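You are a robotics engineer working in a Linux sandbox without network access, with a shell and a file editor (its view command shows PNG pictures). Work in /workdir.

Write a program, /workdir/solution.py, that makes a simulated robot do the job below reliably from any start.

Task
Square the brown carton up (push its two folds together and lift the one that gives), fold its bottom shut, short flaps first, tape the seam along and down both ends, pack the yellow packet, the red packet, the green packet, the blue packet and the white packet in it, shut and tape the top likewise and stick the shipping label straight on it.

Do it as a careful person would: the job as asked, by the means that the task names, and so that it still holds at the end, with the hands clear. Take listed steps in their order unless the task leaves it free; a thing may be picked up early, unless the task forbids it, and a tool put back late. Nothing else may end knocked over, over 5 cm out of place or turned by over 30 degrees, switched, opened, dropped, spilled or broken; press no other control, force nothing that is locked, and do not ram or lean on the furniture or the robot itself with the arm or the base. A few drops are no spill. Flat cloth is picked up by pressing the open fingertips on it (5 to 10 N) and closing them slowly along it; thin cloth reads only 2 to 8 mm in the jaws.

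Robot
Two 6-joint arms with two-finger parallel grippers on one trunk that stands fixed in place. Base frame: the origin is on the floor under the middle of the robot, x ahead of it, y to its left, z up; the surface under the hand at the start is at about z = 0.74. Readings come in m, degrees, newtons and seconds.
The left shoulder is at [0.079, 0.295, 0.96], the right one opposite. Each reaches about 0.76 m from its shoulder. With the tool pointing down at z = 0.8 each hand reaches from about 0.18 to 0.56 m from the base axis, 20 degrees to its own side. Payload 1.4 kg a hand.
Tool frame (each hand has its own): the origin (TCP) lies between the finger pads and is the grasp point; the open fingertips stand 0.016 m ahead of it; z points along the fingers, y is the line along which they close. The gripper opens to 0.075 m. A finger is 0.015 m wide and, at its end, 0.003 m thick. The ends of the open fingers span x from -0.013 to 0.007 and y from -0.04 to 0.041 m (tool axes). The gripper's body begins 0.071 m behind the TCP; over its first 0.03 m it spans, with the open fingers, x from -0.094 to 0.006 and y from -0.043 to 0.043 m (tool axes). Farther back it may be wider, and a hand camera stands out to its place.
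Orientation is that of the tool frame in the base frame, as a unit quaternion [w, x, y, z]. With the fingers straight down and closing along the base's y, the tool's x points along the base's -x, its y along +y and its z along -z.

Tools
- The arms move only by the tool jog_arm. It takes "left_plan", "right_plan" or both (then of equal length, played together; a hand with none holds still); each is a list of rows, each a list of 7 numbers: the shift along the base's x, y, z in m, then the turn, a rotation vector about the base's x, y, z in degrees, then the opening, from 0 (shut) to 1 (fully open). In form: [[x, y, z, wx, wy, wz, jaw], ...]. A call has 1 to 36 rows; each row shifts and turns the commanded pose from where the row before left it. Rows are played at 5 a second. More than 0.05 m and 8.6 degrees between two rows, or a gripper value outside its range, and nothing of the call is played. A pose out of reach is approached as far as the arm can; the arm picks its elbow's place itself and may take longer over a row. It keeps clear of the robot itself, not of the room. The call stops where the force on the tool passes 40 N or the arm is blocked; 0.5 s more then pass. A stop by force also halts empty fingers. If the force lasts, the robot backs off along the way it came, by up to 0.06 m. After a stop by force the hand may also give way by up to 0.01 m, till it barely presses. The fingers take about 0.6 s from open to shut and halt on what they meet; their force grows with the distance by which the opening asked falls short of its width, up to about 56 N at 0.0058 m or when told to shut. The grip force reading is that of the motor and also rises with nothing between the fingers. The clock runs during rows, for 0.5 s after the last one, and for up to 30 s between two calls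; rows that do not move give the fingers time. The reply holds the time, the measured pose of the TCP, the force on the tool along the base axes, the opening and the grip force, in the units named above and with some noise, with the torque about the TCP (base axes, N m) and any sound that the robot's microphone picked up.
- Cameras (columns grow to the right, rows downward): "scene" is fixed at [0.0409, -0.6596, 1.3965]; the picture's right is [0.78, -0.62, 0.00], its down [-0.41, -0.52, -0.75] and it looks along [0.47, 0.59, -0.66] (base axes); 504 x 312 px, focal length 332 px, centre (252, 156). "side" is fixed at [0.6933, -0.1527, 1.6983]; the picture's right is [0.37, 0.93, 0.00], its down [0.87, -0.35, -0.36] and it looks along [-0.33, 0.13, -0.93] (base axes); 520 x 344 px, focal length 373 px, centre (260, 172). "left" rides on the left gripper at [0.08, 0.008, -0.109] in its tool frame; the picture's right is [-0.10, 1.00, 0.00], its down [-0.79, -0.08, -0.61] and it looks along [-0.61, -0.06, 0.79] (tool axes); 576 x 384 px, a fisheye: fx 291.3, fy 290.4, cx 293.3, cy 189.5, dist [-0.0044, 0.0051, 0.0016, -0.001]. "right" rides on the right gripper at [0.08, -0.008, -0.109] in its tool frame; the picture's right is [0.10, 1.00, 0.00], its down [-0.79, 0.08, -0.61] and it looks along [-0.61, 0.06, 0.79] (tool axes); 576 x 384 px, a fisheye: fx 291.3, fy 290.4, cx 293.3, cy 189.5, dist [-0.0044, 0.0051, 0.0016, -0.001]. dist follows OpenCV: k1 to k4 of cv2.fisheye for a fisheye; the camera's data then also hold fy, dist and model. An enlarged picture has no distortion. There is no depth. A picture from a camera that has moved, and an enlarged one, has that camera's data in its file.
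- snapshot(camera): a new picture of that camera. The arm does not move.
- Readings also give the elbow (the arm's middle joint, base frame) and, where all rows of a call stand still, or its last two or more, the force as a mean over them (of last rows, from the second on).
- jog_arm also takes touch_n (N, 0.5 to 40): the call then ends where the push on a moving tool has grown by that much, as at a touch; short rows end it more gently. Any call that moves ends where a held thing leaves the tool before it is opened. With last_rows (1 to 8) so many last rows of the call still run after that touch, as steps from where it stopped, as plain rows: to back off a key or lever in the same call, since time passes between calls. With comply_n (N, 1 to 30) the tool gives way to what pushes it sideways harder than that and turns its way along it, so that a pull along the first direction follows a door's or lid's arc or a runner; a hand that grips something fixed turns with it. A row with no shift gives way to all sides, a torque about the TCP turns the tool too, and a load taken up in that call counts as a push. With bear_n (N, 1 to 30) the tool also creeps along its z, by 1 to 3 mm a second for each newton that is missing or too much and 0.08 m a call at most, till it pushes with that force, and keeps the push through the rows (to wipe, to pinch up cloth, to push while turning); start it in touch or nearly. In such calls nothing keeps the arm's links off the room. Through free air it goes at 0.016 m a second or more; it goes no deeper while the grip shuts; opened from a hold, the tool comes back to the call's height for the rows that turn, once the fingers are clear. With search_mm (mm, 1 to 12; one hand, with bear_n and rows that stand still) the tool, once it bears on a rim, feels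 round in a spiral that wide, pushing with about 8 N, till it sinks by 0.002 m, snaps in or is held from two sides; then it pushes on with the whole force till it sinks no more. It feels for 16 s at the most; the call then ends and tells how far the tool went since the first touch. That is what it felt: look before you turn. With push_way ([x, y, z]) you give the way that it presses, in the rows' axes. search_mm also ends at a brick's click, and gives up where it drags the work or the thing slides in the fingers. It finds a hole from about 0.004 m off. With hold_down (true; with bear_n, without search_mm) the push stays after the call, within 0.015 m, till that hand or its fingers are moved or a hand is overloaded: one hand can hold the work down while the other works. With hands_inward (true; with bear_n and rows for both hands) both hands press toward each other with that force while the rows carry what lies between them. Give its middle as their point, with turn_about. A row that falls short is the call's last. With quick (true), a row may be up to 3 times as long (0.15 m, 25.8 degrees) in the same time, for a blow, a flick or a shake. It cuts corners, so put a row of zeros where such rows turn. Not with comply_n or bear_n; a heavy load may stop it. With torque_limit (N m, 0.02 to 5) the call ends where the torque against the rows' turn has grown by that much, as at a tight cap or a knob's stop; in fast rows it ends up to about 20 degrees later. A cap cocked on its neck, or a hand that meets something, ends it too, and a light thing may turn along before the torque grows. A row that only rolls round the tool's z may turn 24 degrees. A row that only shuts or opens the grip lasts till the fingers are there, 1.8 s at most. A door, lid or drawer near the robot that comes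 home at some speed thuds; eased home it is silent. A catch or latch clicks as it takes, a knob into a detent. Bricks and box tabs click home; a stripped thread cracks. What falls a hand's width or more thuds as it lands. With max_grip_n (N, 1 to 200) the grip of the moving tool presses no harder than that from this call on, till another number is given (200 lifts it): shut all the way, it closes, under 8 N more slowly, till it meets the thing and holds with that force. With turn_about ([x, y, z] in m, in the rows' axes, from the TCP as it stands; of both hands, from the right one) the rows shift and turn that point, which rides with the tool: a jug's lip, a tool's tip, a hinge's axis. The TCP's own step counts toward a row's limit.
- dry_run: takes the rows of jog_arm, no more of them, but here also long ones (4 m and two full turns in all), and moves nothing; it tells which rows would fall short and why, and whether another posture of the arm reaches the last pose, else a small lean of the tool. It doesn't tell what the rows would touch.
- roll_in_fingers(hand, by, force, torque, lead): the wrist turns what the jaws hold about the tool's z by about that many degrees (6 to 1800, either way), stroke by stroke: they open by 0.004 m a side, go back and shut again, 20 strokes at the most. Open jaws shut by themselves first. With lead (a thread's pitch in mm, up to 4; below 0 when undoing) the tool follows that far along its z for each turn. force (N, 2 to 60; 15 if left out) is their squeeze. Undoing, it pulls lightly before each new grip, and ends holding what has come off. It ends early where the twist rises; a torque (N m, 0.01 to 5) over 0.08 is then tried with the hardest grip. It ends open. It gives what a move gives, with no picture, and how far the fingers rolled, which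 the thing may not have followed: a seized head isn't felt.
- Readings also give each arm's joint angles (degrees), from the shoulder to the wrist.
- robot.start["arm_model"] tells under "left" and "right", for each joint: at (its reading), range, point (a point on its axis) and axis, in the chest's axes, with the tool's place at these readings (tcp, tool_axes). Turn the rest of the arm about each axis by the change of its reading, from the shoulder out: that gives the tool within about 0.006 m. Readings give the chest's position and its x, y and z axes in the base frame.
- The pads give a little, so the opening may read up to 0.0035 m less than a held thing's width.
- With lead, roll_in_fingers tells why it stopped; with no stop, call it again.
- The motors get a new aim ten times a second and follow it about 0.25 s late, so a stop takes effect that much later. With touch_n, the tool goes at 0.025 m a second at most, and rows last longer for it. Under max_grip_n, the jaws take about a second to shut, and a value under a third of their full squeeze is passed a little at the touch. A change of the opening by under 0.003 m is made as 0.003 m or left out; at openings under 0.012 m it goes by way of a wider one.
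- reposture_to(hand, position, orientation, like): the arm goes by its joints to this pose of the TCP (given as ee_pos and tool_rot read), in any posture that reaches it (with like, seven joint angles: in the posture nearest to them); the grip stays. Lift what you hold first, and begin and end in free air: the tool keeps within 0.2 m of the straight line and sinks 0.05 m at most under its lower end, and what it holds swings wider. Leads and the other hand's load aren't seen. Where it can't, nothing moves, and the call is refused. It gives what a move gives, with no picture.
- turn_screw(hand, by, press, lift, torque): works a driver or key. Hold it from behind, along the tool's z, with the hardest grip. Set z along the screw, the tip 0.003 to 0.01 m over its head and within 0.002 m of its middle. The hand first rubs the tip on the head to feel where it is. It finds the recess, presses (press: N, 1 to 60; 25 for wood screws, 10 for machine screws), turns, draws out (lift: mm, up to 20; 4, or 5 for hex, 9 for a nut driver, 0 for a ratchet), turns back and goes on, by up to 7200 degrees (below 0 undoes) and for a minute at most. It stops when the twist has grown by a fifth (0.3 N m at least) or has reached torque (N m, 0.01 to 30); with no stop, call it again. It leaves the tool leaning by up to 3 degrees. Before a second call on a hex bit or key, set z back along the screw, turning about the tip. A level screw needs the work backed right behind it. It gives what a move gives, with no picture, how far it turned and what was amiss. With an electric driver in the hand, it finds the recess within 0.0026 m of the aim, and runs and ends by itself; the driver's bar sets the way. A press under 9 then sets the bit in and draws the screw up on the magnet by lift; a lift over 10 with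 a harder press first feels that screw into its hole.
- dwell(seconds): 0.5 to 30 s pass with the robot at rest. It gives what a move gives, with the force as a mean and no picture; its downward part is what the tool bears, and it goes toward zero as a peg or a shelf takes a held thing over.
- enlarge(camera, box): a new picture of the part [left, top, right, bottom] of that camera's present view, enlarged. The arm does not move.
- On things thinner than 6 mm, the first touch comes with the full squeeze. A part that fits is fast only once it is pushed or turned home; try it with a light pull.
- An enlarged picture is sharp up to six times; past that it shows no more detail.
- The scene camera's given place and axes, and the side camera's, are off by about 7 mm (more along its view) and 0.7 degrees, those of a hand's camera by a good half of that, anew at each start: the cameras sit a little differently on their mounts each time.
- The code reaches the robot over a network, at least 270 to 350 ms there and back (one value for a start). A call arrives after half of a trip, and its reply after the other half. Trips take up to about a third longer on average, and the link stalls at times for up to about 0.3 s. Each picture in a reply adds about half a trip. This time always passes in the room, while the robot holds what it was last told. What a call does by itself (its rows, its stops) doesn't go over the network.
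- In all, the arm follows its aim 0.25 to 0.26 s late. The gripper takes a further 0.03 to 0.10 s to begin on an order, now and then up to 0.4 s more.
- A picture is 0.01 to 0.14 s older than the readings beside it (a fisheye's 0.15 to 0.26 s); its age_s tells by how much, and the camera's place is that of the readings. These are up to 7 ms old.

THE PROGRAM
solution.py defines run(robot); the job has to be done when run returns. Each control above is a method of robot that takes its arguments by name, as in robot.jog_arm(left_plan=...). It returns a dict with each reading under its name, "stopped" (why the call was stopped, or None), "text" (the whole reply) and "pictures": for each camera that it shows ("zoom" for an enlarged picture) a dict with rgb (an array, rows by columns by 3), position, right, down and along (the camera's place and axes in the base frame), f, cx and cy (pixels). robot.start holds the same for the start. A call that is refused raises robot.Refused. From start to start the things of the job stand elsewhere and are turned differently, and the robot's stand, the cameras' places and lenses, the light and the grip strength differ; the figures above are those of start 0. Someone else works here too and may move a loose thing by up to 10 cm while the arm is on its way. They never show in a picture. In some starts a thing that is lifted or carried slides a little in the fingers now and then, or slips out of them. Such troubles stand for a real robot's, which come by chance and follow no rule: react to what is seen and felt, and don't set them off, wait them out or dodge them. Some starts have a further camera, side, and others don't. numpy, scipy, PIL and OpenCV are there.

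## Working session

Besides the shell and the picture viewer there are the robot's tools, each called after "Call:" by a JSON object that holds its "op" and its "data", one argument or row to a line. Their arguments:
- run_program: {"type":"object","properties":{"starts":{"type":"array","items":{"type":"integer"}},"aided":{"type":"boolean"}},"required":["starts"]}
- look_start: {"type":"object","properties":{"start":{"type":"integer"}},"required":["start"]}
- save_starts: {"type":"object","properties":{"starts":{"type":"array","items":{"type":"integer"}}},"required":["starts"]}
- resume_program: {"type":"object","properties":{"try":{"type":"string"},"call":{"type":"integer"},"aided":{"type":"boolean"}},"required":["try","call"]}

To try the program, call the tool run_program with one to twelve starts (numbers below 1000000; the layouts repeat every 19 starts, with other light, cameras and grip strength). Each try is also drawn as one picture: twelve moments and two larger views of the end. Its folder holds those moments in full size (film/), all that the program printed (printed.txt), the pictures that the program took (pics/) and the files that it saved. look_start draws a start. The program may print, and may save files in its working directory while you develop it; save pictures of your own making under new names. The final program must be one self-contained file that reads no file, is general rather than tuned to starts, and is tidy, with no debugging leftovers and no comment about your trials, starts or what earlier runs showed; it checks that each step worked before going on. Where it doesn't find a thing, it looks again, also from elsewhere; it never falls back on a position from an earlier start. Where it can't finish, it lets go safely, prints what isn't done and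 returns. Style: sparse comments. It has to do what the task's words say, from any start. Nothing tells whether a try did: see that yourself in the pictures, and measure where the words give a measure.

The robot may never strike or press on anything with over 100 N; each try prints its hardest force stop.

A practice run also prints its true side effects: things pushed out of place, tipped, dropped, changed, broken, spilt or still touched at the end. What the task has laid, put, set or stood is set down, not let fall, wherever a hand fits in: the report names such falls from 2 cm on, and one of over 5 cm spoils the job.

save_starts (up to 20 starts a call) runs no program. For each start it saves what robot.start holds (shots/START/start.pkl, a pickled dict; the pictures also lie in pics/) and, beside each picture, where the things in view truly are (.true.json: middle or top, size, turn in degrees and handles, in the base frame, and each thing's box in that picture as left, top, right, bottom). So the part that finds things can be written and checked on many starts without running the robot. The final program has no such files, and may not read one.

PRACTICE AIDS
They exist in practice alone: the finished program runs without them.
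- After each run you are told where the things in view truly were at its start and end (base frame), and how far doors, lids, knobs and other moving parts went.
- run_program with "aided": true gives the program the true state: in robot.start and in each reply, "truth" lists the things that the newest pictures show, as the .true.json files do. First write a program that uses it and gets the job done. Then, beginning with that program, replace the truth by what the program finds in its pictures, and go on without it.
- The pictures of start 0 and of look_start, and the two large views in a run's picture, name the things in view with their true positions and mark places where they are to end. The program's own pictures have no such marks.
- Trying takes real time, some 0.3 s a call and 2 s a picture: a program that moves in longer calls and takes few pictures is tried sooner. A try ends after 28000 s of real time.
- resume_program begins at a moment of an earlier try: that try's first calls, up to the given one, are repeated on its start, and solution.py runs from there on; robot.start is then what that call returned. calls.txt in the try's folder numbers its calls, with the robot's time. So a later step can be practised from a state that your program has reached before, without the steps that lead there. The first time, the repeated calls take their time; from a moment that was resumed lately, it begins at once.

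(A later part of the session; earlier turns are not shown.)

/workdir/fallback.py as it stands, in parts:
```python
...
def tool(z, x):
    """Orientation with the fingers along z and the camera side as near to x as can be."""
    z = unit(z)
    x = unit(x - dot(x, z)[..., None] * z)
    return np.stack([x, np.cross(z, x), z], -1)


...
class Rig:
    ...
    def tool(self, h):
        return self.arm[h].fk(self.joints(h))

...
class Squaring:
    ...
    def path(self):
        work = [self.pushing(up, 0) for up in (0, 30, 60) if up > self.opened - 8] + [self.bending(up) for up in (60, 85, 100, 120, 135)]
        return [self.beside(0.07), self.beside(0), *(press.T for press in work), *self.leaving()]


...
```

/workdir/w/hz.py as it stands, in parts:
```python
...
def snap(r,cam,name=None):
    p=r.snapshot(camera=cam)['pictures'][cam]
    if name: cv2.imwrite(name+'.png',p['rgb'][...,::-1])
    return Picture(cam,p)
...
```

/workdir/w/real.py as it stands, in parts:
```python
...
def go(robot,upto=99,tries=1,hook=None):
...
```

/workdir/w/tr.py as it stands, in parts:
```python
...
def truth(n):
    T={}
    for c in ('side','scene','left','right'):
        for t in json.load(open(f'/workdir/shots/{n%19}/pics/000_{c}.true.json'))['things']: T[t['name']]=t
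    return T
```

Call:
{"op": "resume_program", "data": {
  "try": "106_start50",
  "call": 614,
  "aided": true
}}

```text
start 50: the program ran to its end; ended at 1227 s after 3 calls; force stops 0; side effects: ct green is still touched; picture: runs/107_start50/film.png
truly, at the start (base frame, m): brown carton middle [0.331, -0.112, 0.742], turned -69.0 degrees; yellow packet middle [0.237, 0.094, 0.757], turned -118.0 degrees; brown carton inside top [0.289, -0.128, 0.828], turned -69.0 degrees; red packet middle [0.251, 0.258, 0.757], turned -127.0 degrees; green packet middle [0.381, 0.134, 0.757], turned -98.0 degrees; blue packet middle [0.445, 0.249, 0.757], turned -7.0 degrees; white packet middle [0.458, 0.118, 0.757], turned -93.0 degrees; shipping label middle [0.6, 0.171, 0.815], turned -116.0 degrees; brown carton left wall middle [0.318, -0.08, 0.749], turned to 2.0 degrees (shut 90.0, open 0.0); brown carton left bottom flap middle [0.234, -0.112, 0.749], turned to 0.0 degrees (shut 90.0, open 0.0); brown carton left top flap middle [0.402, -0.047, 0.749], turned to 0.0 degrees (shut 90.0, open 0.0); brown carton front bottom flap middle [0.243, -0.146, 0.742], turned to 0.0 degrees (shut 90.0, open 0.0); brown carton front top flap middle [0.418, -0.079, 0.742], turned to 0.0 degrees (shut 90.0, open 0.0); brown carton back wall middle [0.392, -0.271, 0.752], turned to 178.0 degrees (shut 90.0, open 0.0); brown carton back bottom flap middle [0.304, -0.305, 0.752], turned to 0.0 degrees (shut 90.0, open 0.0); brown carton back top flap middle [0.479, -0.237, 0.752], turned to 0.0 degrees (shut 90.0, open 0.0)
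truly, at the end (base frame, m): brown carton middle [0.43, -0.162, 0.792], turned -24.0 degrees; yellow packet middle [0.465, -0.234, 0.764], turned -25.0 degrees; brown carton inside top [0.394, -0.241, 0.748], turned -24.0 degrees; red packet middle [0.435, -0.289, 0.764], turned 155.0 degrees; green packet middle [0.433, -0.131, 0.912], turned 78.0 degrees; blue packet middle [0.445, 0.249, 0.757], turned -7.0 degrees; white packet middle [0.458, 0.118, 0.757], turned -93.0 degrees; shipping label middle [0.6, 0.171, 0.815], turned -116.0 degrees; brown carton front top flap middle [0.429, -0.164, 0.886], turned to 2.6 degrees (shut 90.0, open 0.0); brown carton left top flap middle [0.284, -0.193, 0.882], turned to 1.2 degrees (shut 90.0, open 0.0); brown carton right top flap middle [0.506, -0.291, 0.882], turned to -0.0 degrees (shut 90.0, open 0.0); brown carton back top flap middle [0.361, -0.321, 0.886], turned to 0.7 degrees (shut 90.0, open 0.0); brown carton left wall middle [0.284, -0.192, 0.792], turned to 89.5 degrees (shut 90.0, open 0.0); brown carton front bottom flap middle [0.412, -0.202, 0.742], turned to 90.1 degrees (shut 90.0, open 0.0); brown carton right wall middle [0.506, -0.291, 0.792], turned to 89.5 degrees (shut 90.0, open 0.0); brown carton left bottom flap middle [0.323, -0.21, 0.746], turned to 89.8 degrees (shut 90.0, open 0.0)
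truly, parts that move: brown carton left wall turns from 90 (shut) to 0 (open) degrees: 2 at the start, 2 to 135 on the way, 89.5 at the end; brown carton left bottom flap turns from 90 (shut) to 0 (open) degrees: 0 at the start, 0 to 116 on the way, 89.8 at the end; brown carton left top flap turns from 90 (shut) to 0 (open) degrees: 0 at the start, 0 to 2 on the way, 1.2 at the end; brown carton front bottom flap turns from 90 (shut) to 0 (open) degrees: 0 at the start, -0.7 to 90.3 on the way, 90.1 at the end; brown carton front top flap turns from 90 (shut) to 0 (open) degrees: 0 at the start, -7.7 to 5.4 on the way, 2.6 at the end; brown carton back wall turns from 90 (shut) to 0 (open) degrees: 178 at the start, 45 to 178 on the way, 90.5 at the end; brown carton back bottom flap turns from 90 (shut) to 0 (open) degrees: 0 at the start, -7.6 to 90.3 on the way, 90.1 at the end; brown carton back top flap turns from 90 (shut) to 0 (open) degrees: 0 at the start, -3.5 to 3.2 on the way, 0.7 at the end
```

```bash
cd $(/workdir/last); cat log.txt | cut -c1-200
```

```text
0.0483 [0.4324, -0.146, 0.9705] [9.5, 2.8, 0.1]
brown carton {'centre': [0.43, -0.162, 0.792], 'size': [0.24, 0.101, 0.004], 'yaw': -24.0, 'tilt': 90, 'foot_top_z': [0.742, 0.843], 'at': 1225.7}
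yellow packet {'centre': [0.465, -0.234, 0.764], 'size': [0.095, 0.05, 0.034], 'yaw': -25.0, 'tilt': 0, 'foot_top_z': [0.747, 0.781], 'at': 1225.7}
red packet {'centre': [0.435, -0.289, 0.764], 'size': [0.095, 0.05, 0.034], 'yaw': 155.0, 'tilt': 0, 'foot_top_z': [0.747, 0.781], 'at': 1225.7}
green packet {'centre': [0.433, -0.131, 0.912], 'size': [0.095, 0.05, 0.034], 'yaw': 78.0, 'tilt': 85, 'foot_top_z': [0.859, 0.964], 'at': 1225.7}
blue packet {'centre': [0.445, 0.249, 0.757], 'size': [0.095, 0.05, 0.034], 'yaw': -7.0, 'tilt': 0, 'foot_top_z': [0.74, 0.774], 'at': 1225.7}
white packet {'centre': [0.458, 0.118, 0.757], 'size': [0.095, 0.05, 0.034], 'yaw': -93.0, 'tilt': 0, 'foot_top_z': [0.74, 0.774], 'at': 1225.7}
```

View /tmp/a.jpg

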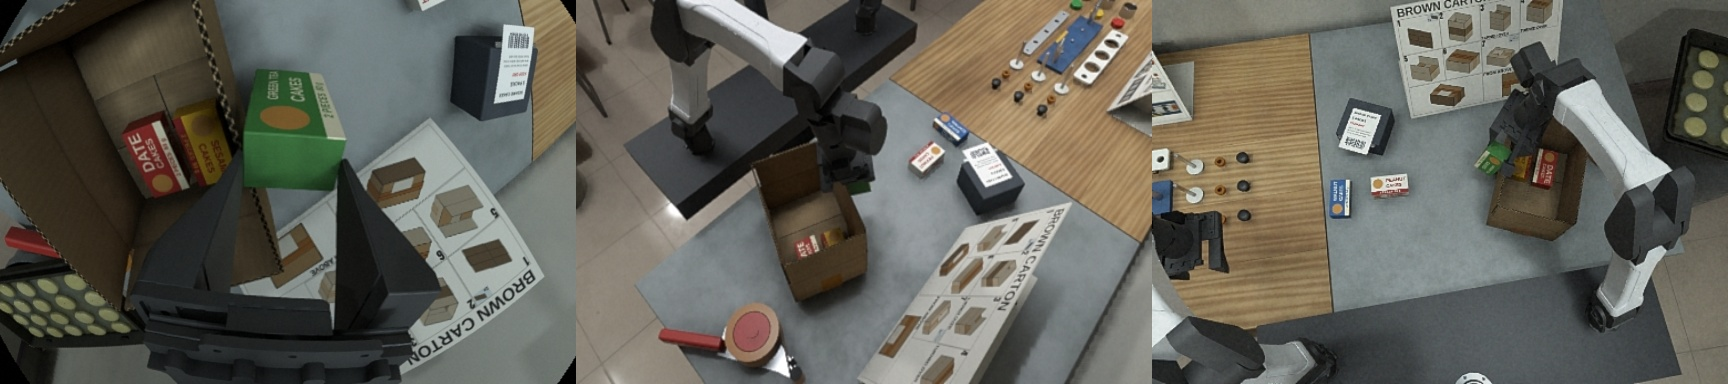

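Call:
{"op": "resume_program", "data": {
  "try": "106_start50",
  "call": 613,
  "aided": true
}}

```text
start 50: the program ran to its end; ended at 1220 s after 3 calls; force stops 0; side effects: ct green is still touched; picture: runs/108_start50/film.png
truly, at the start (base frame, m): brown carton middle [0.331, -0.112, 0.742], turned -69.0 degrees; yellow packet middle [0.237, 0.094, 0.757], turned -118.0 degrees; brown carton inside top [0.289, -0.128, 0.828], turned -69.0 degrees; red packet middle [0.251, 0.258, 0.757], turned -127.0 degrees; green packet middle [0.381, 0.134, 0.757], turned -98.0 degrees; blue packet middle [0.445, 0.249, 0.757], turned -7.0 degrees; white packet middle [0.458, 0.118, 0.757], turned -93.0 degrees; shipping label middle [0.6, 0.171, 0.815], turned -116.0 degrees; brown carton left wall middle [0.318, -0.08, 0.749], turned to 2.0 degrees (shut 90.0, open 0.0); brown carton left bottom flap middle [0.234, -0.112, 0.749], turned to 0.0 degrees (shut 90.0, open 0.0); brown carton left top flap middle [0.402, -0.047, 0.749], turned to 0.0 degrees (shut 90.0, open 0.0); brown carton front bottom flap middle [0.243, -0.146, 0.742], turned to 0.0 degrees (shut 90.0, open 0.0); brown carton front top flap middle [0.418, -0.079, 0.742], turned to 0.0 degrees (shut 90.0, open 0.0); brown carton back wall middle [0.392, -0.271, 0.752], turned to 178.0 degrees (shut 90.0, open 0.0); brown carton back bottom flap middle [0.304, -0.305, 0.752], turned to 0.0 degrees (shut 90.0, open 0.0); brown carton back top flap middle [0.479, -0.237, 0.752], turned to 0.0 degrees (shut 90.0, open 0.0)
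truly, at the end (base frame, m): brown carton middle [0.489, -0.105, 0.792], turned -41.0 degrees; yellow packet middle [0.501, -0.184, 0.764], turned -42.0 degrees; brown carton inside top [0.432, -0.171, 0.748], turned -41.0 degrees; red packet middle [0.457, -0.228, 0.764], turned 138.0 degrees; green packet middle [0.356, 0.123, 0.803], turned -20.0 degrees; blue packet middle [0.445, 0.249, 0.757], turned -7.0 degrees; white packet middle [0.458, 0.118, 0.757], turned -93.0 degrees; shipping label middle [0.6, 0.171, 0.815], turned -116.0 degrees; brown carton left wall middle [0.341, -0.091, 0.792], turned to 89.5 degrees (shut 90.0, open 0.0); brown carton left top flap middle [0.341, -0.092, 0.882], turned to 1.2 degrees (shut 90.0, open 0.0); brown carton left bottom flap middle [0.374, -0.119, 0.746], turned to 89.9 degrees (shut 90.0, open 0.0); brown carton front top flap middle [0.488, -0.106, 0.886], turned to 1.5 degrees (shut 90.0, open 0.0); black pommel middle [0.443, 0.498, 0.754], turned -180.0 degrees; label feeder middle [0.623, 0.16, 0.777], turned -116.0 degrees; brown carton front bottom flap middle [0.461, -0.138, 0.742], turned to 90.1 degrees (shut 90.0, open 0.0); guide bush middle [0.443, 0.56, 0.749], turned -90.0 degrees
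truly, parts that move: brown carton left wall turns from 90 (shut) to 0 (open) degrees: 2 at the start, 2 to 135 on the way, 89.5 at the end; brown carton left bottom flap turns from 90 (shut) to 0 (open) degrees: 0 at the start, 0 to 116 on the way, 89.9 at the end; brown carton left top flap turns from 90 (shut) to 0 (open) degrees: 0 at the start, 0 to 2 on the way, 1.2 at the end; brown carton front bottom flap turns from 90 (shut) to 0 (open) degrees: 0 at the start, -0.7 to 90.3 on the way, 90.1 at the end; brown carton front top flap turns from 90 (shut) to 0 (open) degrees: 0 at the start, -7.7 to 5.4 on the way, 1.5 at the end; brown carton back wall turns from 90 (shut) to 0 (open) degrees: 178 at the start, 45 to 178 on the way, 90.5 at the end; brown carton back bottom flap turns from 90 (shut) to 0 (open) degrees: 0 at the start, -7.6 to 90.3 on the way, 90.1 at the end; brown carton back top flap turns from 90 (shut) to 0 (open) degrees: 0 at the start, -3.5 to 3.2 on the way, 0.7 at the end
```

```bash
cd $(/workdir/last); cat log.txt | cut -c1-200
```

```text
0.0486 [0.3311, 0.1251, 0.811] [1.7, 2.1, -5.2]
brown carton {'centre': [0.489, -0.105, 0.792], 'size': [0.24, 0.101, 0.004], 'yaw': -41.0, 'tilt': 90, 'foot_top_z': [0.742, 0.843], 'at': 1218.8}
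yellow packet {'centre': [0.501, -0.184, 0.764], 'size': [0.095, 0.05, 0.034], 'yaw': -42.0, 'tilt': 0, 'foot_top_z': [0.747, 0.781], 'at': 1218.8}
red packet {'centre': [0.457, -0.228, 0.764], 'size': [0.095, 0.05, 0.034], 'yaw': 138.0, 'tilt': 0, 'foot_top_z': [0.747, 0.781], 'at': 1218.8}
green packet {'centre': [0.356, 0.123, 0.803], 'size': [0.095, 0.05, 0.034], 'yaw': -20.0, 'tilt': 0, 'foot_top_z': [0.786, 0.82], 'at': 1218.8}
blue packet {'centre': [0.445, 0.249, 0.757], 'size': [0.095, 0.05, 0.034], 'yaw': -7.0, 'tilt': 0, 'foot_top_z': [0.74, 0.774], 'at': 1218.8}
white packet {'centre': [0.458, 0.118, 0.757], 'size': [0.095, 0.05, 0.034], 'yaw': -93.0, 'tilt': 0, 'foot_top_z': [0.74, 0.774], 'at': 1218.8}
```

View /tmp/a.jpg

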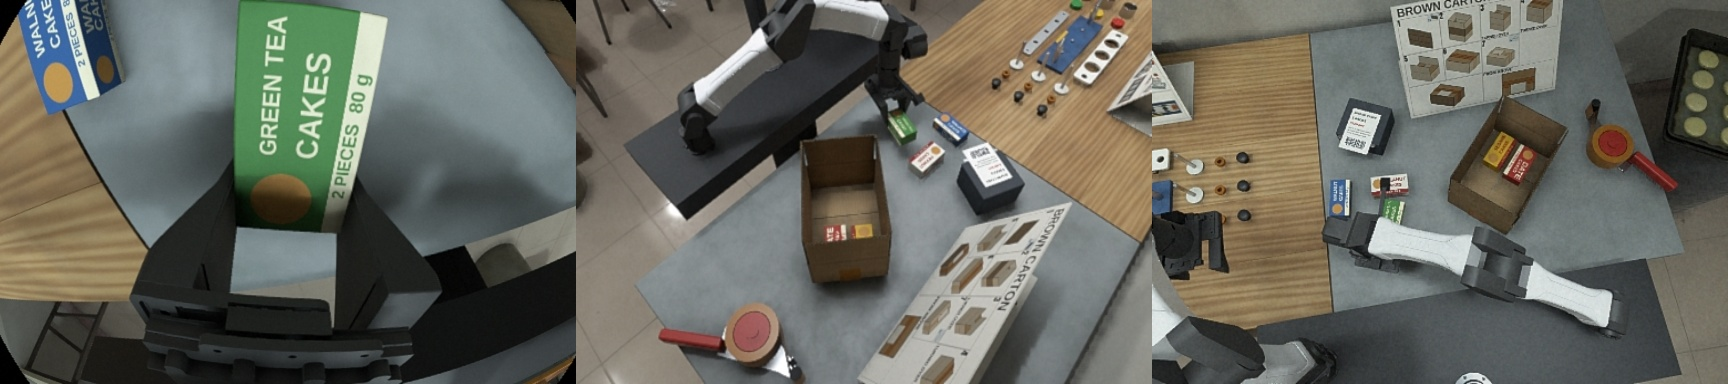

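```bash
cd /workdir; cat > solution.py <<'E'
import sys; sys.path.insert(0,'/workdir/w')
from real import *
def hook(r,J):
    call=J.rig.call
    def split(name,**a):
        if name=='jog_arm' and J.packets.held and len(a.get('right_plan',[]))>12:
            P=a['right_plan']
            for k in range(0,len(P),3):
                rep=call(name,right_plan=P[k:k+3]); snap(r,'side'); snap(r,'right')
                t=r.truth['green packet']; c=r.truth['brown carton']
                print(k,vec(*rep['right_ee_pos']).round(3),J.rig.tool('right')[:3,2].round(2),rep['right_opening'],rep['right_finger_force'],t['centre'],t['tilt'],t['foot_top_z'],c['yaw'])
            raise SystemExit
        return call(name,**a)
    J.rig.call=split
def run(robot):
    try: go(robot,11,1,hook)
    except SystemExit: pass
E
```

```text
(no output)
```

Call:
{"op": "resume_program", "data": {
  "try": "106_start50",
  "call": 589,
  "aided": true
}}

```text
start 50: the program ran to its end; ended at 1244 s after 54 calls; force stops 0; side effects: ct green is still touched; picture: runs/109_start50/film.png
truly, at the start (base frame, m): brown carton middle [0.331, -0.112, 0.742], turned -69.0 degrees; yellow packet middle [0.237, 0.094, 0.757], turned -118.0 degrees; brown carton inside top [0.289, -0.128, 0.828], turned -69.0 degrees; red packet middle [0.251, 0.258, 0.757], turned -127.0 degrees; green packet middle [0.381, 0.134, 0.757], turned -98.0 degrees; blue packet middle [0.445, 0.249, 0.757], turned -7.0 degrees; white packet middle [0.458, 0.118, 0.757], turned -93.0 degrees; shipping label middle [0.6, 0.171, 0.815], turned -116.0 degrees; brown carton left wall middle [0.318, -0.08, 0.749], turned to 2.0 degrees (shut 90.0, open 0.0); brown carton left bottom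 flap middle [0.234, -0.112, 0.749], turned to 0.0 degrees (shut 90.0, open 0.0); brown carton left top flap middle [0.402, -0.047, 0.749], turned to 0.0 degrees (shut 90.0, open 0.0); brown carton front bottom flap middle [0.243, -0.146, 0.742], turned to 0.0 degrees (shut 90.0, open 0.0); brown carton front top flap middle [0.418, -0.079, 0.742], turned to 0.0 degrees (shut 90.0, open 0.0); brown carton back wall middle [0.392, -0.271, 0.752], turned to 178.0 degrees (shut 90.0, open 0.0); brown carton back bottom flap middle [0.304, -0.305, 0.752], turned to 0.0 degrees (shut 90.0, open 0.0); brown carton back top flap middle [0.479, -0.237, 0.752], turned to 0.0 degrees (shut 90.0, open 0.0)
truly, at the end (base frame, m): brown carton middle [0.406, -0.148, 0.792], turned -20.0 degrees; yellow packet middle [0.446, -0.217, 0.764], turned -21.0 degrees; brown carton inside top [0.376, -0.229, 0.748], turned -20.0 degrees; red packet middle [0.42, -0.274, 0.764], turned 159.0 degrees; green packet middle [0.429, -0.127, 0.929], turned 105.0 degrees; blue packet middle [0.445, 0.249, 0.757], turned -7.0 degrees; white packet middle [0.458, 0.118, 0.757], turned -93.0 degrees; shipping label middle [0.6, 0.171, 0.815], turned -116.0 degrees; brown carton front top flap middle [0.405, -0.15, 0.886], turned to 2.8 degrees (shut 90.0, open 0.0); brown carton right top flap middle [0.491, -0.271, 0.882], turned to -0.0 degrees (shut 90.0, open 0.0); brown carton left top flap middle [0.263, -0.188, 0.882], turned to 1.2 degrees (shut 90.0, open 0.0); brown carton back top flap middle [0.348, -0.311, 0.886], turned to 0.7 degrees (shut 90.0, open 0.0); brown carton right wall middle [0.491, -0.272, 0.792], turned to 89.5 degrees (shut 90.0, open 0.0); brown carton front bottom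 flap middle [0.391, -0.189, 0.742], turned to 90.1 degrees (shut 90.0, open 0.0); brown carton left wall middle [0.262, -0.188, 0.792], turned to 89.5 degrees (shut 90.0, open 0.0); brown carton right bottom flap middle [0.451, -0.257, 0.746], turned to 89.8 degrees (shut 90.0, open 0.0)
truly, parts that move: brown carton left wall turns from 90 (shut) to 0 (open) degrees: 2 at the start, 2 to 135 on the way, 89.5 at the end; brown carton left bottom flap turns from 90 (shut) to 0 (open) degrees: 0 at the start, 0 to 116 on the way, 89.9 at the end; brown carton left top flap turns from 90 (shut) to 0 (open) degrees: 0 at the start, 0 to 2 on the way, 1.2 at the end; brown carton front bottom flap turns from 90 (shut) to 0 (open) degrees: 0 at the start, -0.7 to 90.3 on the way, 90.1 at the end; brown carton front top flap turns from 90 (shut) to 0 (open) degrees: 0 at the start, -7.7 to 5.4 on the way, 2.8 at the end; brown carton back wall turns from 90 (shut) to 0 (open) degrees: 178 at the start, 45 to 178 on the way, 90.5 at the end; brown carton back bottom flap turns from 90 (shut) to 0 (open) degrees: 0 at the start, -7.6 to 90.3 on the way, 90.1 at the end; brown carton back top flap turns from 90 (shut) to 0 (open) degrees: 0 at the start, -3.5 to 3.2 on the way, 0.7 at the end
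```

```bash
cd $(/workdir/last); cat log.txt | cut -c1-200
```

```text
state /workdir/states/50/1168.7.pkl 1168.7
  #599 see green True [0.383 0.135] err[2 1 0] dyaw0.1
  #610 see green True [0.354 0.123] err[0 0 0] dyaw0.7
0 [0.354 0.114 0.839] [ 0.08  0.06 -1.  ] 0.0505 0.9 [0.363, 0.121, 0.793] 71 [0.741, 0.846] -41.0
3 [0.375 0.102 0.87 ] [ 0.12  0.14 -0.98] 0.0502 14.8 [0.384, 0.11, 0.824] 75 [0.771, 0.878] -41.0
6 [0.391 0.087 0.903] [ 0.16  0.21 -0.96] 0.0502 14.1 [0.4, 0.097, 0.858] 81 [0.804, 0.912] -41.0
9 [0.407 0.074 0.936] [ 0.21  0.27 -0.94] 0.0502 14.0 [0.416, 0.085, 0.891] 88 [0.839, 0.943] -41.0
12 [0.422 0.059 0.978] [ 0.29  0.35 -0.89] 0.0502 14.4 [0.433, 0.073, 0.936] 98 [0.883, 0.989] -41.0
15 [0.439 0.041 1.026] [ 0.38  0.41 -0.83] 0.0502 14.4 [0.449, 0.059, 0.988] 108 [0.937, 1.039] -41.0
18 [ 0.449 -0.009  1.01 ] [ 0.35  0.33 -0.88] 0.0502 14.9 [0.456, 0.005, 0.968] 102 [0.915, 1.021] -41.0
21 [ 0.447 -0.059  0.994] [ 0.29  0.26 -0.92] 0.0502 14.2 [0.451, -0.046, 0.952] 93 [0.899, 1.005] -40.0
24 [ 0.442 -0.105  0.981] [ 0.2   0.22 -0.95] 0.0502 14.1 [0.44, -0.09, 0.939] 83 [0.884, 0.993] -24.0
27 [ 0.433 -0.145  0.97 ] [ 0.12  0.2  -0.97] 0.0502 13.6 [0.429, -0.127, 0.929] 73 [0.873, 0.984] -20.0
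```

```bash
cd /workdir; sed -n 1,125p src/eyes.py; ./lc 106_start46 '== step 5' 26 230 | grep -v roller; ./lc 106_start46 '== step 11' 14 200
```

```text
from rig import *

# ---------------------------------------------------------------- cameras

LOOKING_POSTURES = np.array([
    [-21, -33, 160, 18, 48, 64], [-17, 35, 89, 73, 41, 109], [40, 54, 42, 63, 86, 72], [66, -21, 159, 12, 152, -72],
    [68, 0, 145, -15, 139, -103], [56, 27, 93, 73, 121, -103], [24, 30, 66, 78, 69, -104],
    [-18, -28, 110, 69, 74, -91], [-25, 5, 85, 72, 90, 0]], float)
SPREADS = vec(0.6, 0.4, 0.4, 3, 2, 3, 0.0012, 0.002, 0.0007, 0.004, 0.004, 0.005, 0.007, 0.007, 0.007)
BASE_BIAS = vec(0.0025, 0, 0.001)
KNOWN_TOPS = ((0.012, 0.004), (0.034, 0.001), (0.075, 0.002))


class Picture:
    """An image with its camera; T is the camera's pose (x right, y down, z along)."""

    def __init__(self, name, data):
        self.name, self.rgb = name, np.ascontiguousarray(data['rgb'])
        self.h, self.w = self.rgb.shape[:2]
        U, _, V = np.linalg.svd(np.column_stack([data['right'], data['down'], data['along']]))
        self.T = pose(data['position'], U @ V)
        self.f = vec(data['f'], data.get('fy', data['f']))
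        self.c = vec(data['cx'], data['cy']) - 0.5
        self.k = np.array(data['dist']) if data.get('model') == 'fisheye' else None
        self.hidden = self.grey = self.state = self.colours = None

    def bend(self, th):
        t2 = th * th
        return th * (1 + t2 * (self.k[0] + t2 * (self.k[1] + t2 * (self.k[2] + t2 * self.k[3]))))

    def project(self, P):
        C = (P - self.T[:3, 3]) @ self.T[:3, :3]
        if self.k is None:
            return C[..., :2] / np.maximum(C[..., 2:], 1e-3) * self.f + self.c
        r = np.hypot(C[..., 0], C[..., 1]) + 1e-12
        th = np.minimum(np.arctan2(r, C[..., 2]), 1.9)
        return C[..., :2] * (self.bend(th) / r)[..., None] * self.f + self.c

    def bearings(self, uv):
        m = (uv - self.c) / self.f
        if self.k is None:
            return unit(np.concatenate([m, np.ones_like(m[..., :1])], -1))
        r = norm(m) + 1e-12
        th = r.copy()
        for _ in range(4):
            th += r - self.bend(th)
        return np.concatenate([m * (np.sin(th) / r)[..., None], np.cos(th)[..., None]], -1)

    def inside(self, uv, border=0):
        return ((uv >= border) & (uv <= (self.w - 1 - border, self.h - 1 - border))).all(-1)

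    def sample(self, image, uv):
        return image[np.clip(np.rint(uv[..., 1]), 0, self.h - 1).astype(int),
                     np.clip(np.rint(uv[..., 0]), 0, self.w - 1).astype(int)]

    def shows(self, P):
        uv = self.project(P)
        return self.inside(uv, 2) & ~self.sample(self.hidden, uv)

    def from_above(self, image, corner, shape, res):
        """The image laid on a level grid that starts at corner (rows along x), and where that shows the room."""
        coarse = (shape[0] // 4, shape[1] // 4)
        plane = corner + np.pad((grid(*map(np.arange, coarse)) * 4 + 1.5) * res, ((0, 0), (0, 1))).reshape(*coarse, 3)
        uv = cv2.resize(self.project(plane).astype(np.float32), shape[::-1])
        return cv2.remap(image, uv, None, cv2.INTER_LINEAR), cv2.remap(np.uint8(~self.hidden), uv, None, cv2.INTER_NEAREST)

    def hide(self, groups):
        """Marks the pixels behind the convex hull of each group of spheres."""
        mask = np.zeros((self.h, self.w), np.uint8)
        turns = np.linspace(0, 2 * np.pi, 12, endpoint=False)[:, None]
        for balls in groups:
            ray = balls[:, :3] - self.T[:3, 3]
            seen = ray @ self.T[:3, 2] > np.maximum(0.025, balls[:, 3])
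            if seen.any():
                a = unit(np.cross(ray[seen], self.T[:3, 0]))[:, None]
                b = np.cross(unit(ray[seen])[:, None], a)
                rim = balls[seen, None, :3] + (a * np.cos(turns) + b * np.sin(turns)) * balls[seen, None, 3:]
                uv = np.clip(self.project(rim).reshape(-1, 2), -5000, 5000)
                cv2.fillConvexPoly(mask, cv2.convexHull(uv.astype(np.int32)), 1)
        if self.k is not None:
            cv2.circle(mask, tuple(int(c) for c in self.c), int(self.f[0] * 1.08) + 100, 1, 200)
        self.hidden = mask > 0


class Eyes:
    """Takes pictures with the hand cameras and gives them the places from which they were truly taken."""

    def __init__(self, rig):
        self.rig = rig
        self.drawn = {h: inv(rig.read(h)) @ Picture(h, rig.reply['pictures'][h]).T for h in HANDS}
        self.mount = dict(self.drawn)
        self.grey = {h: None for h in HANDS}
        self.bare = {h: Picture(h, rig.reply['pictures'][h]) for h in HANDS}
        for h, picture in self.bare.items():
            picture.state = {h: (rig.arm[h].zeroed, STROKE, NO_BALLS)}
            self.locate(picture)
            picture.T = pose()

    def take(self, h, hide_loads=True):
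        rig = self.rig
        for _ in range(4):
            rig.call('dwell', seconds=0.5)
            picture, read = Picture(h, rig.call('snapshot', camera=h)['pictures'][h]), {k: rig.read(k) for k in HANDS}
            read[h] = shifted(picture.T @ inv(self.drawn[h]), rig.arm[h].shift)
            if angle(read[h], rig.read(h)) < 0.25 and norm((read[h] - rig.read(h))[:3, 3]) < 0.001:
                break
        picture.state = {k: (rig.arm[k].ik(read[k])[0], rig.opening(k), rig.load[k].balls if hide_loads else NO_BALLS) for k in HANDS}
        self.locate(picture)
        return picture

    def locate(self, picture):
        groups, n = [], len(FINGER_BALLS)
        for h, (q, opening, load) in picture.state.items():
            arm, own = self.rig.arm[h], picture.name == h
            if own:
                picture.T = arm.fk(arm.true(q)) @ self.mount[h]
            B = arm.balls(arm.true(q), np.vstack([hand_balls(opening), load])) + (0, 0, 0, 0.003 if own else 0.008)
            hand = B[15 + 2 * n:]
            groups += [B[k:k + 2] for k in range(14)] + [B[15:15 + n], B[15 + n:15 + 2 * n], hand[:10], hand[9:11]]
            groups += [hand[k:k + 1] for k in range(15, len(hand))] + ([] if own else [hand[10:15]])
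        picture.hide(groups)
        picture.grey = self.grey[picture.name]

    def calibrate(self, pictures):
        """Finds the joints' offsets, the cameras' mounts and the table's grey from views of the table."""
== step 5 folding the bottom call 251 t449
 #269 fit True q0.78 (0.400 -0.142 -34 sh2 S e0 n0 f0) err[ 1 -3 -1] dyaw-0.4 bW=96 lW=84 rW=84
 #287 fit True q0.58 (0.399 -0.136 -34 sh2 S e0 n0 f0) err[ 2 -6 -1] dyaw-0.7 bW=103 lW=77 rW=77
!! TROUBLE folding the bottom : stopped in row 21 (right hand): the force on the tool passed its limit at 52 N (the readings are from after the stop); the commanded pose is now the measured one ['fold:74', 'fold_flaps:443', 'fold_
 t541 l p[ 0.307 -0.123 0.953] e[0. 0. 0.] er0.0 F[-3.3 4.6 12.1] o0.0000 g28 q[ 55 25 84 52 86 105]
 t541 r p[ 0.452 -0.212 0.951] e[0. 0. 0.] er0.0 F[-5.4 -3.3 13.1] o0.0000 g37 q[ 9 36 64 78 69 -49]
 #310 fit True q0.69 (0.397 -0.131 -31 sh7 S e0 n0 f0) err[ 5 -6 -1] dyaw1.4 bB=-12 bW=97 fB=-9 lB=34 lW=83 rB=39 rW=83
 #328 fit False q0.39 (0.405 -0.140 -40 sh7 S e0 n0 f0) err[ 7 -12 -1] dyaw-2.0 bB=-12 fB=-9 lB=34 rB=39
 #340 fit False q0.35 (0.405 -0.140 -40 sh7 S e0 n0 f0) err[ 7 -12 -1] dyaw-2.0 bB=-12 fB=-9 lB=34 rB=39
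 #352 fit False q0.38 (0.405 -0.140 -40 sh7 S e0 n0 f0) err[ 7 -12 -1] dyaw-2.0 bB=-12 fB=-9 lB=34 rB=39
!! TROUBLE folding the bottom : the carton is not as expected ['fold:70', 'place_for:269', 'see_carton:250'] call 352
 t627 l p[ 0.284 -0.077 1.096] e[-1. -2. 2.] er0.8 F[-2. 3. -1.9] o0.0751 g0 q[ 52 15 67 77 80 106]
 t627 r p[ 0.358 -0.323 1.031] e[-1. -1. -3.] er0.9 F[ 3.8 -3.7 -0.1] o0.0751 g0 q[-37 4 117 77 32 108]
 #368 fit False q0.39 (0.405 -0.140 -40 sh7 S e0 n0 f0) err[ 7 -12 -1] dyaw-2.0 bB=-12 fB=-9 lB=34 rB=39
 #380 fit False q0.37 (0.405 -0.140 -40 sh7 S e0 n0 f0) err[ 7 -12 -1] dyaw-2.0 bB=-12 fB=-9 lB=34 rB=39
 #392 fit False q0.35 (0.405 -0.140 -40 sh7 S e0 n0 f0) err[ 7 -12 -1] dyaw-2.0 bB=-12 fB=-9 lB=34 rB=39
!! TROUBLE folding the bottom : the carton is not as expected ['recover:118', 'see_carton:250'] call 392
 t682 l p[ 0.291 -0.058 1.116] e[-2. 0. -4.] er0.9 F[ 2.1 -3.2 3.4] o0.0751 g0 q[ 56 2 81 64 96 107]
 t682 r p[ 0.383 -0.277 1.085] e[-2. 1. 1.] er0.8 F[-2.5 2.1 -1.2] o0.0751 g0 q[-24 -6 110 64 39 108]
 #408 fit True q0.54 (0.399 -0.135 -37 sh2 S e0 n0 f0) err[ 0 -8 -1] dyaw0.7 bB=-12 fB=-9 lB=34 rB=39
 #424 fit True q0.72 (0.399 -0.135 -39 sh0 S e60 n0 f0) err[ 3 -6 -1] dyaw-0.9 bB=-12 bW=91 fB=-9 lB=56 lW=89 rB=62 rW=89
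 #447 fit True q0.89 (0.404 -0.125 -37 sh0 S e90 n90 f0) err[ 7 -2 -1] dyaw2.4 bB=-11 bW=88 fT=3 lW=92 rW=92
 #462 fit True q0.90 (0.399 -0.127 -39 sh0 S e90 n90 f90) err[ 1 1 -1] dyaw-0.6 bW=91 lW=89 rW=89
 now (0.399 -0.127 -39 sh0 S e90 n90 f90) err[ 1 1 -1] dyaw-0.6 bW=91 lW=89 rW=89
== step 6 taping the bottom call 465 t837
 #468 see gun True [ 0.405 -0.496] err[ 2 -4 0] dyaw-0.1
== step 11 packing the green packet call 646 t1194
 #656 see green True [0.429 0.18 ] err[ 1 -3 0] dyaw-0.2
!! TROUBLE packing the green packet : the green packet is not in the fingers ['pack:82', 'pack:165', 'move:104', 'pick:67'] call 658
 t1218 l p[0.421 0.183 0.768] e[-7. 3. 2.] er2.1 F[-1.4 0.8 7.4] o0.0000 g39 q[ 22 42 98 43 89 -37]
 t1218 r p[ 0.27 -0.473 1.001] e[-0. -3. 1.] er0.8 F[ 1.1 -0.1 -0.2] o0.0574 g0 q[-33 8 92 80 90 -33]
 #674 fit True q0.77 (0.432 -0.170 -43 sh0 SF e0 n0 f0) err[ 1 -4 1] dyaw-1.8 bW=91 lW=89 rW=89
 #693 see green True [0.442 0.113] err[ 1 -4 0] dyaw-0.3
 #702 see green True [0.442 0.113] err[ 1 -4 0] dyaw0.4
 #713 see green True [0.405 0.101] err[ 1 -3 0] dyaw0.0
 coloured 0.56
 now (0.432 -0.170 -43 sh0 SF e0 n0 f0) err[ 1 -4 1] dyaw-1.8 bW=91 lW=89 rW=89
== step 12 packing the blue packet call 726 t1336
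 #730 see blue True [0.414 0.296] err[-1 -3 0] dyaw0.4
 #741 see blue True [0.33 0.152] err[ 0 -3 0] dyaw-0.3
```

```bash
cd /workdir; ./lc 106_start46 '== step 3' 10 200; sed -n 22,115p src/shapes.py; for d in runs/10[36]_*; do echo $d $(awk '/== step 4/,/== step 6/' $d/log.txt | grep -E 'fit True.* S e0' | sed -E 's/.*sh(-?[0-9]+) .*(bW=[0-9]+).*/\1,\2/' | cut -c1-12 | tr '\n' ' '); done
```

```text
== step 3 squaring the carton call 155 t245
 #167 fit True q0.94 (0.350 -0.154 -88 sh87 L e0 n0 f0) err[-3 -6 1] dyaw-0.1 tilt0 bW=178
 #189 fit True q0.92 (0.354 -0.171 -89 sh8 L e0 n0 f0) err[ 2 -6 -1] dyaw-0.6 tilt0 bW=98 lW=82 rW=82
 #208 fit True q0.80 (0.344 -0.192 -93 sh-1 L e0 n0 f0) err[ 0 -6 -1] dyaw-0.4 tilt0 bW=90 lW=90 rW=90
 now (0.344 -0.192 -93 sh-1 L e0 n0 f0) err[ 0 -6 -1] dyaw-0.4 tilt0 bW=90 lW=90 rW=90
== step 4 standing it up call 211 t361
 #229 fit True q0.59 (0.379 -0.213 -83 sh-1 L e0 n0 f0) err[2 5 0] dyaw-1.1 tilt0 bW=97 lW=83 rW=83
 #248 fit True q0.83 (0.412 -0.188 -41 sh2 S e0 n0 f0) err[ 5 -4 -1] dyaw-0.9 bW=89 lW=91 rW=91
 now (0.412 -0.188 -41 sh2 S e0 n0 f0) err[ 5 -4 -1] dyaw-0.9 bW=89 lW=91 rW=91
== step 5 folding the bottom call 251 t449

def traced(corners, n):
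    """A polygon with n points to each edge, so that it bends with the fisheye."""
    s = (np.arange(n) / n)[:, None]
    return (corners[:, None] * (1 - s) + np.roll(corners, -1, 0)[:, None] * s).reshape(-1, 3)


def prism(top, height, n=3):
    low = top - Z * height
    sides = [np.array([top[k - 1], top[k], low[k], low[k - 1]]) for k in range(len(top))]
    return [traced(p, n) for p in [top] + sides]


def block(size, middle=np.zeros(3), n=3):
    x, y, z = np.asarray(size) / 2
    return prism(rectangle(-x, x, -y, y, z) + middle, 2 * z, n)


def moved(shape, T):
    return [(kind, [apply(T, p) for p in polygons]) for kind, polygons in shape]


def packet_shape(colour, size=None):
    """Layers of (what shows there, polygons); without a size the packet lies print up."""
    body = block(PACKET if size is None else size)
    layers = [(colour + ' top', body[:1])] + ([] if colour == 'white' else [(colour + ' side', body)])
    if size is None:
        stripe = traced(rectangle(-0.0475, 0.0475, -0.025, -0.014, 0.017), 3)
        layers += [('red' if colour in ('yellow', 'white') else 'white', [stripe]),
                   ('disc', [circle(vec(-0.03, 0.006, 0.017), 0.013)])]
    return layers


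@dataclass(frozen=True)
class Carton:
    """Lying, its upper end faces the robot. The angles are those of the upper end's flaps."""
    x: float
    y: float
    yaw: float
    shear: float = 0
    standing: bool = False
    floored: bool = False
    near: float = 0
    far: float = 0
    ends: float = 0

    @property
    def deep(self):
        return SHUT if self.floored else HALF_HIGH + FLAP

    def at(self, z):
        return placed(self.x, self.y, z, self.yaw)

    def rim(self):
        return self.at(TABLE + self.deep + SHUT)

    def covers(self, point):
        return (np.abs(apply(inv(self.at(0)), point)[:2]) < (HALF_LONG, HALF_SHORT)).all()

    def frame(self):
        if self.standing:
            return self.at(TABLE + self.deep)
        return self.at(TABLE + 0.004 + (HALF_SHORT - 0.004) * cos(self.shear)) @ pose(R=rot(X, 90))

    def plates(self):
        less = 0.0046 * abs(sin(self.shear))
        end, side = (HALF_LONG - less) * X, (HALF_SHORT - less) * vec(sin(self.shear), cos(self.shear), 0)
        corners = [-end - side, end - side, end + side, side - end]
        plates = []
        for k, upper in enumerate((self.near, self.ends, self.far, self.ends)):
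            a, b = corners[k], corners[(k + 1) % 4]
            along = unit(b - a)
            inward = vec(-along[1], along[0], 0)
            plates.append(np.array([a, b, b, a]) + np.outer((1, 1, -1, -1), Z * HALF_HIGH))
            for up, bent in ((1, upper), (-1, 90 * self.floored)):
                foot = np.array([a + along * 0.004, b - along * 0.004]) + Z * up * HALF_HIGH
                plates.append(np.vstack([foot, foot[::-1] + FLAP * (Z * up * cos(bent) + inward * sin(bent))]))
        return apply(self.frame(), np.vstack(plates)).reshape(-1, 4, 3)

    def shape(self):
        return moved(FLAT_SHAPE, self.at(TABLE)) if self.shear > 80 else [('card', [traced(p, 6) for p in self.plates()])]

    def boxes(self):
        return [Box(pose(p.mean(0), tool(p[3] - p[0], p[1] - p[0])), (norm(p[1] - p[0]), 0.004, norm(p[3] - p[0])))
                for p in self.plates()]


FLAT_SHAPE = [('card', prism(rectangle(-0.2025, 0.2025, -0.134, 0.134, 0.012), 0.012, 8))]
GUN_SHAPE = [('handle', [circle(ROLL + Z * 0.027, 0.037)] + block((0.13, 0.02, 0.034), vec(-0.089, -0.017, 0))),
             ('roll', prism(circle(ROLL + Z * 0.024, 0.053), 0.048, 1))]
HUB_SHAPE = [('handle', [circle(ROLL + Z * 0.027, 0.037, 40)])]
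LABEL_SHAPE = [('paper', [traced(rectangle(-0.038, 0.038, -0.057, 0.057, 0), 4)]),
               ('feeder', [traced(rectangle(-0.056, 0.056, -0.022, 0.079, 0), 4)])]
LEAFLET_SLOPE = pose(R=rot(Y, -60))
runs/103_start19 3,bW=93
runs/103_start20 -2,bW=88
runs/103_start21 4,bW=92 4,bW=94
runs/103_start22 1,bW=91 1,bW=94
runs/103_start23 2,bW=90 2,bW=93
runs/103_start26 5,bW=95
runs/103_start30 -4,bW=86
runs/103_start33 2,bW=92
runs/103_start34 0,bW=91
runs/103_start35 -1,bW=89
runs/103_start36 2,bW=89
runs/103_start37
runs/106_start42 2,bW=92 2,bW=96
runs/106_start43 1,bW=90
runs/106_start44 1,bW=90
runs/106_start45 2,bW=92
runs/106_start46 2,bW=89 2,bW=96 2,bW=103 7,bW=97 2,bW=92
runs/106_start47 -0,bW=90
runs/106_start48 2,bW=92 2,bW=92
runs/106_start50 -1,bW=89
runs/106_start51 -1,bW=90
runs/106_start52 3,bW=93
runs/106_start55 5,bW=93
runs/106_start56 3,bW=93 3,bW=96
```

```bash
cd /workdir; for d in runs/10[36]_*; do grep -E 'roller (left end|cut)' $d/log.txt | sed -E 's/ +roller (left end|cut) //; s/ tq.*//; s/rip/r/g; s/snap/S/g; s/, //g; s/ +/ /g' | paste - - | sed "s/^/${d#runs/} /" | cut -c1-150; done | sed 's/_start/_/' | awk '{print $1,$2,$3,$4,$5,$6,$7,$8, "|", $12,$13,$14,$15}' | head -60
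```

```text
103_19 [rr] a-126 w-1 z-60 lean49 side0 yaw-2 | [S] a-171 w2 z-40
103_19 [rrSr] a-131 w3 z-62 lean48 side0 yaw-1 | [SrS] a-172 w7 z-40
103_20 [rr] a-124 w-3 z-57 lean49 side1 yaw-3 | [S] a-171 w2 z-38
103_20 [rrSr] a-131 w-0 z-63 lean47 side0 yaw-2 | [SrS] a-171 w1 z-40
103_21 [rr] a-125 w-2 z-60 lean49 side1 yaw-3 | [S] a-168 w1 z-39
103_21 [rrSr] a-126 w-6 z-63 lean48 side0 yaw-2 | [S] a-167 w-1 z-38
103_22 [rr] a-128 w-2 z-56 lean48 side0 yaw-3 | [S] a-172 w2 z-36
103_22 [rrSr] a-128 w-4 z-61 lean49 side1 yaw-2 | [SrS] a-171 w1 z-38
103_23 [rr] a-123 w-3 z-56 lean50 side1 yaw-3 | [S] a-174 w5 z-36
103_30 [rr] a-125 w-4 z-57 lean49 side0 yaw-3 | [S] a-173 w3 z-39
103_30 [rrSr] a-131 w-2 z-59 lean48 side0 yaw-2 | [S] a-176 w2 z-38
103_33 [rr] a-123 w-5 z-56 lean49 side0 yaw-3 | [S] a-171 w0 z-38
103_34 [rr] a-123 w-2 z-57 lean49 side0 yaw-3 | [S] a-170 w3 z-38
103_34 [rrSr] a-129 w-1 z-63 lean48 side1 yaw-2 | [rS] a-172 w3 z-42
103_35 [rr] a-124 w-3 z-57 lean49 side0 yaw-3 | [S] a-174 w3 z-39
103_35 [rrSr] a-135 w-2 z-65 lean48 side1 yaw-1 | [rS] a-174 w2 z-43
103_36 [] a-118 w-7 z-55 lean50 side1 yaw-4 | [S] a-172 w1 z-38
103_36 [rr] a-120 w-6 z-57 lean50 side1 yaw-4 | [S] a-171 w2 z-38
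103_36 [] a-127 w-5 z-64 lean48 side1 yaw-2 | [SrS] a-171 w-1 z-42
103_36 [rrSr] a-127 w-6 z-65 lean47 side1 yaw-3 | [rS] a-173 w-0 z-41
106_42 [] a-119 w-9 z-59 lean50 side1 yaw-3 | [S] a-171 w3 z-40
106_42 [rr] a-121 w3 z-56 lean49 side-0 yaw-3 | [S] a-170 w13 z-36
106_42 [rrSr] a-129 w6 z-62 lean48 side-0 yaw-1 | [SrS] a-172 w10 z-39
106_43 [rr] a-130 w-1 z-60 lean48 side1 yaw-2 | [S] a-172 w1 z-38
106_44 [rr] a-122 w0 z-56 lean50 side1 yaw-2 | [S] a-171 w8 z-40
106_44 [rrSr] a-127 w4 z-58 lean48 side1 yaw-2 | [S] a-169 w7 z-37
106_44 [rrSr] a-127 w-4 z-65 lean47 side2 yaw-2 | [S] a-171 w-0 z-42
106_44 [rrSr] a-129 w-2 z-64 lean47 side2 yaw-1 | [S] a-170 w2 z-40
106_44 [rrSr] a-127 w-3 z-63 lean47 side2 yaw-1 | [S] a-166 w-0 z-39
106_45 [rr] a-122 w1 z-57 lean49 side0 yaw-3 | [S] a-168 w6 z-37
106_45 [rrSr] a-126 w11 z-60 lean47 side-0 yaw-2 | [S] a-165 w11 z-38
106_46 [rr] a-120 w-4 z-54 lean50 side1 yaw-3 | [S] a-172 w3 z-37
106_46 [rrSr] a-129 w-0 z-59 lean47 side0 yaw-2 | [SrS] a-170 w3 z-37
106_47 [rr] a-127 w0 z-59 lean48 side1 yaw-2 | [S] a-171 w3 z-39
106_47 [rrSr] a-129 w2 z-60 lean48 side0 yaw-2 | [S] a-170 w6 z-38
106_48 [rr] a-126 w-3 z-55 lean48 side-0 yaw-3 | [S] a-172 w4 z-40
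106_48 [rrSr] a-123 w3 z-62 lean48 side0 yaw-2 | [S] a-164 w9 z-37
106_50 [rr] a-128 w-0 z-60 lean48 side0 yaw-3 | [S] a-173 w4 z-42
106_50 [rr] a-129 w2 z-58 lean48 side-0 yaw-3 | [S] a-174 w8 z-38
106_51 [rr] a-122 w-1 z-57 lean49 side0 yaw-2 | [S] a-170 w3 z-40
106_51 [rrSr] a-126 w4 z-63 lean48 side-0 yaw-2 | [S] a-167 w7 z-40
106_52 [rr] a-128 w-0 z-58 lean48 side-0 yaw-3 | [S] a-175 w4 z-38
106_52 [rrSr] a-130 w-1 z-61 lean47 side0 yaw-2 | [S] a-173 w3 z-39
106_55 [r] a-116 w-5 z-58 lean50 side2 yaw-3 | [S] a-170 w2 z-40
106_55 [rr] a-121 w-3 z-61 lean49 side2 yaw-3 | [S] a-171 w7 z-41
106_55 [rrSr] a-126 w7 z-62 lean48 side1 yaw-2 | [S] a-168 w12 z-39
106_56 [rr] a-120 w-3 z-58 lean49 side0 yaw-4 | [S] a-171 w4 z-40
106_56 [rrSr] a-127 w4 z-58 lean48 side0 yaw-2 | [S] a-168 w7 z-37
```

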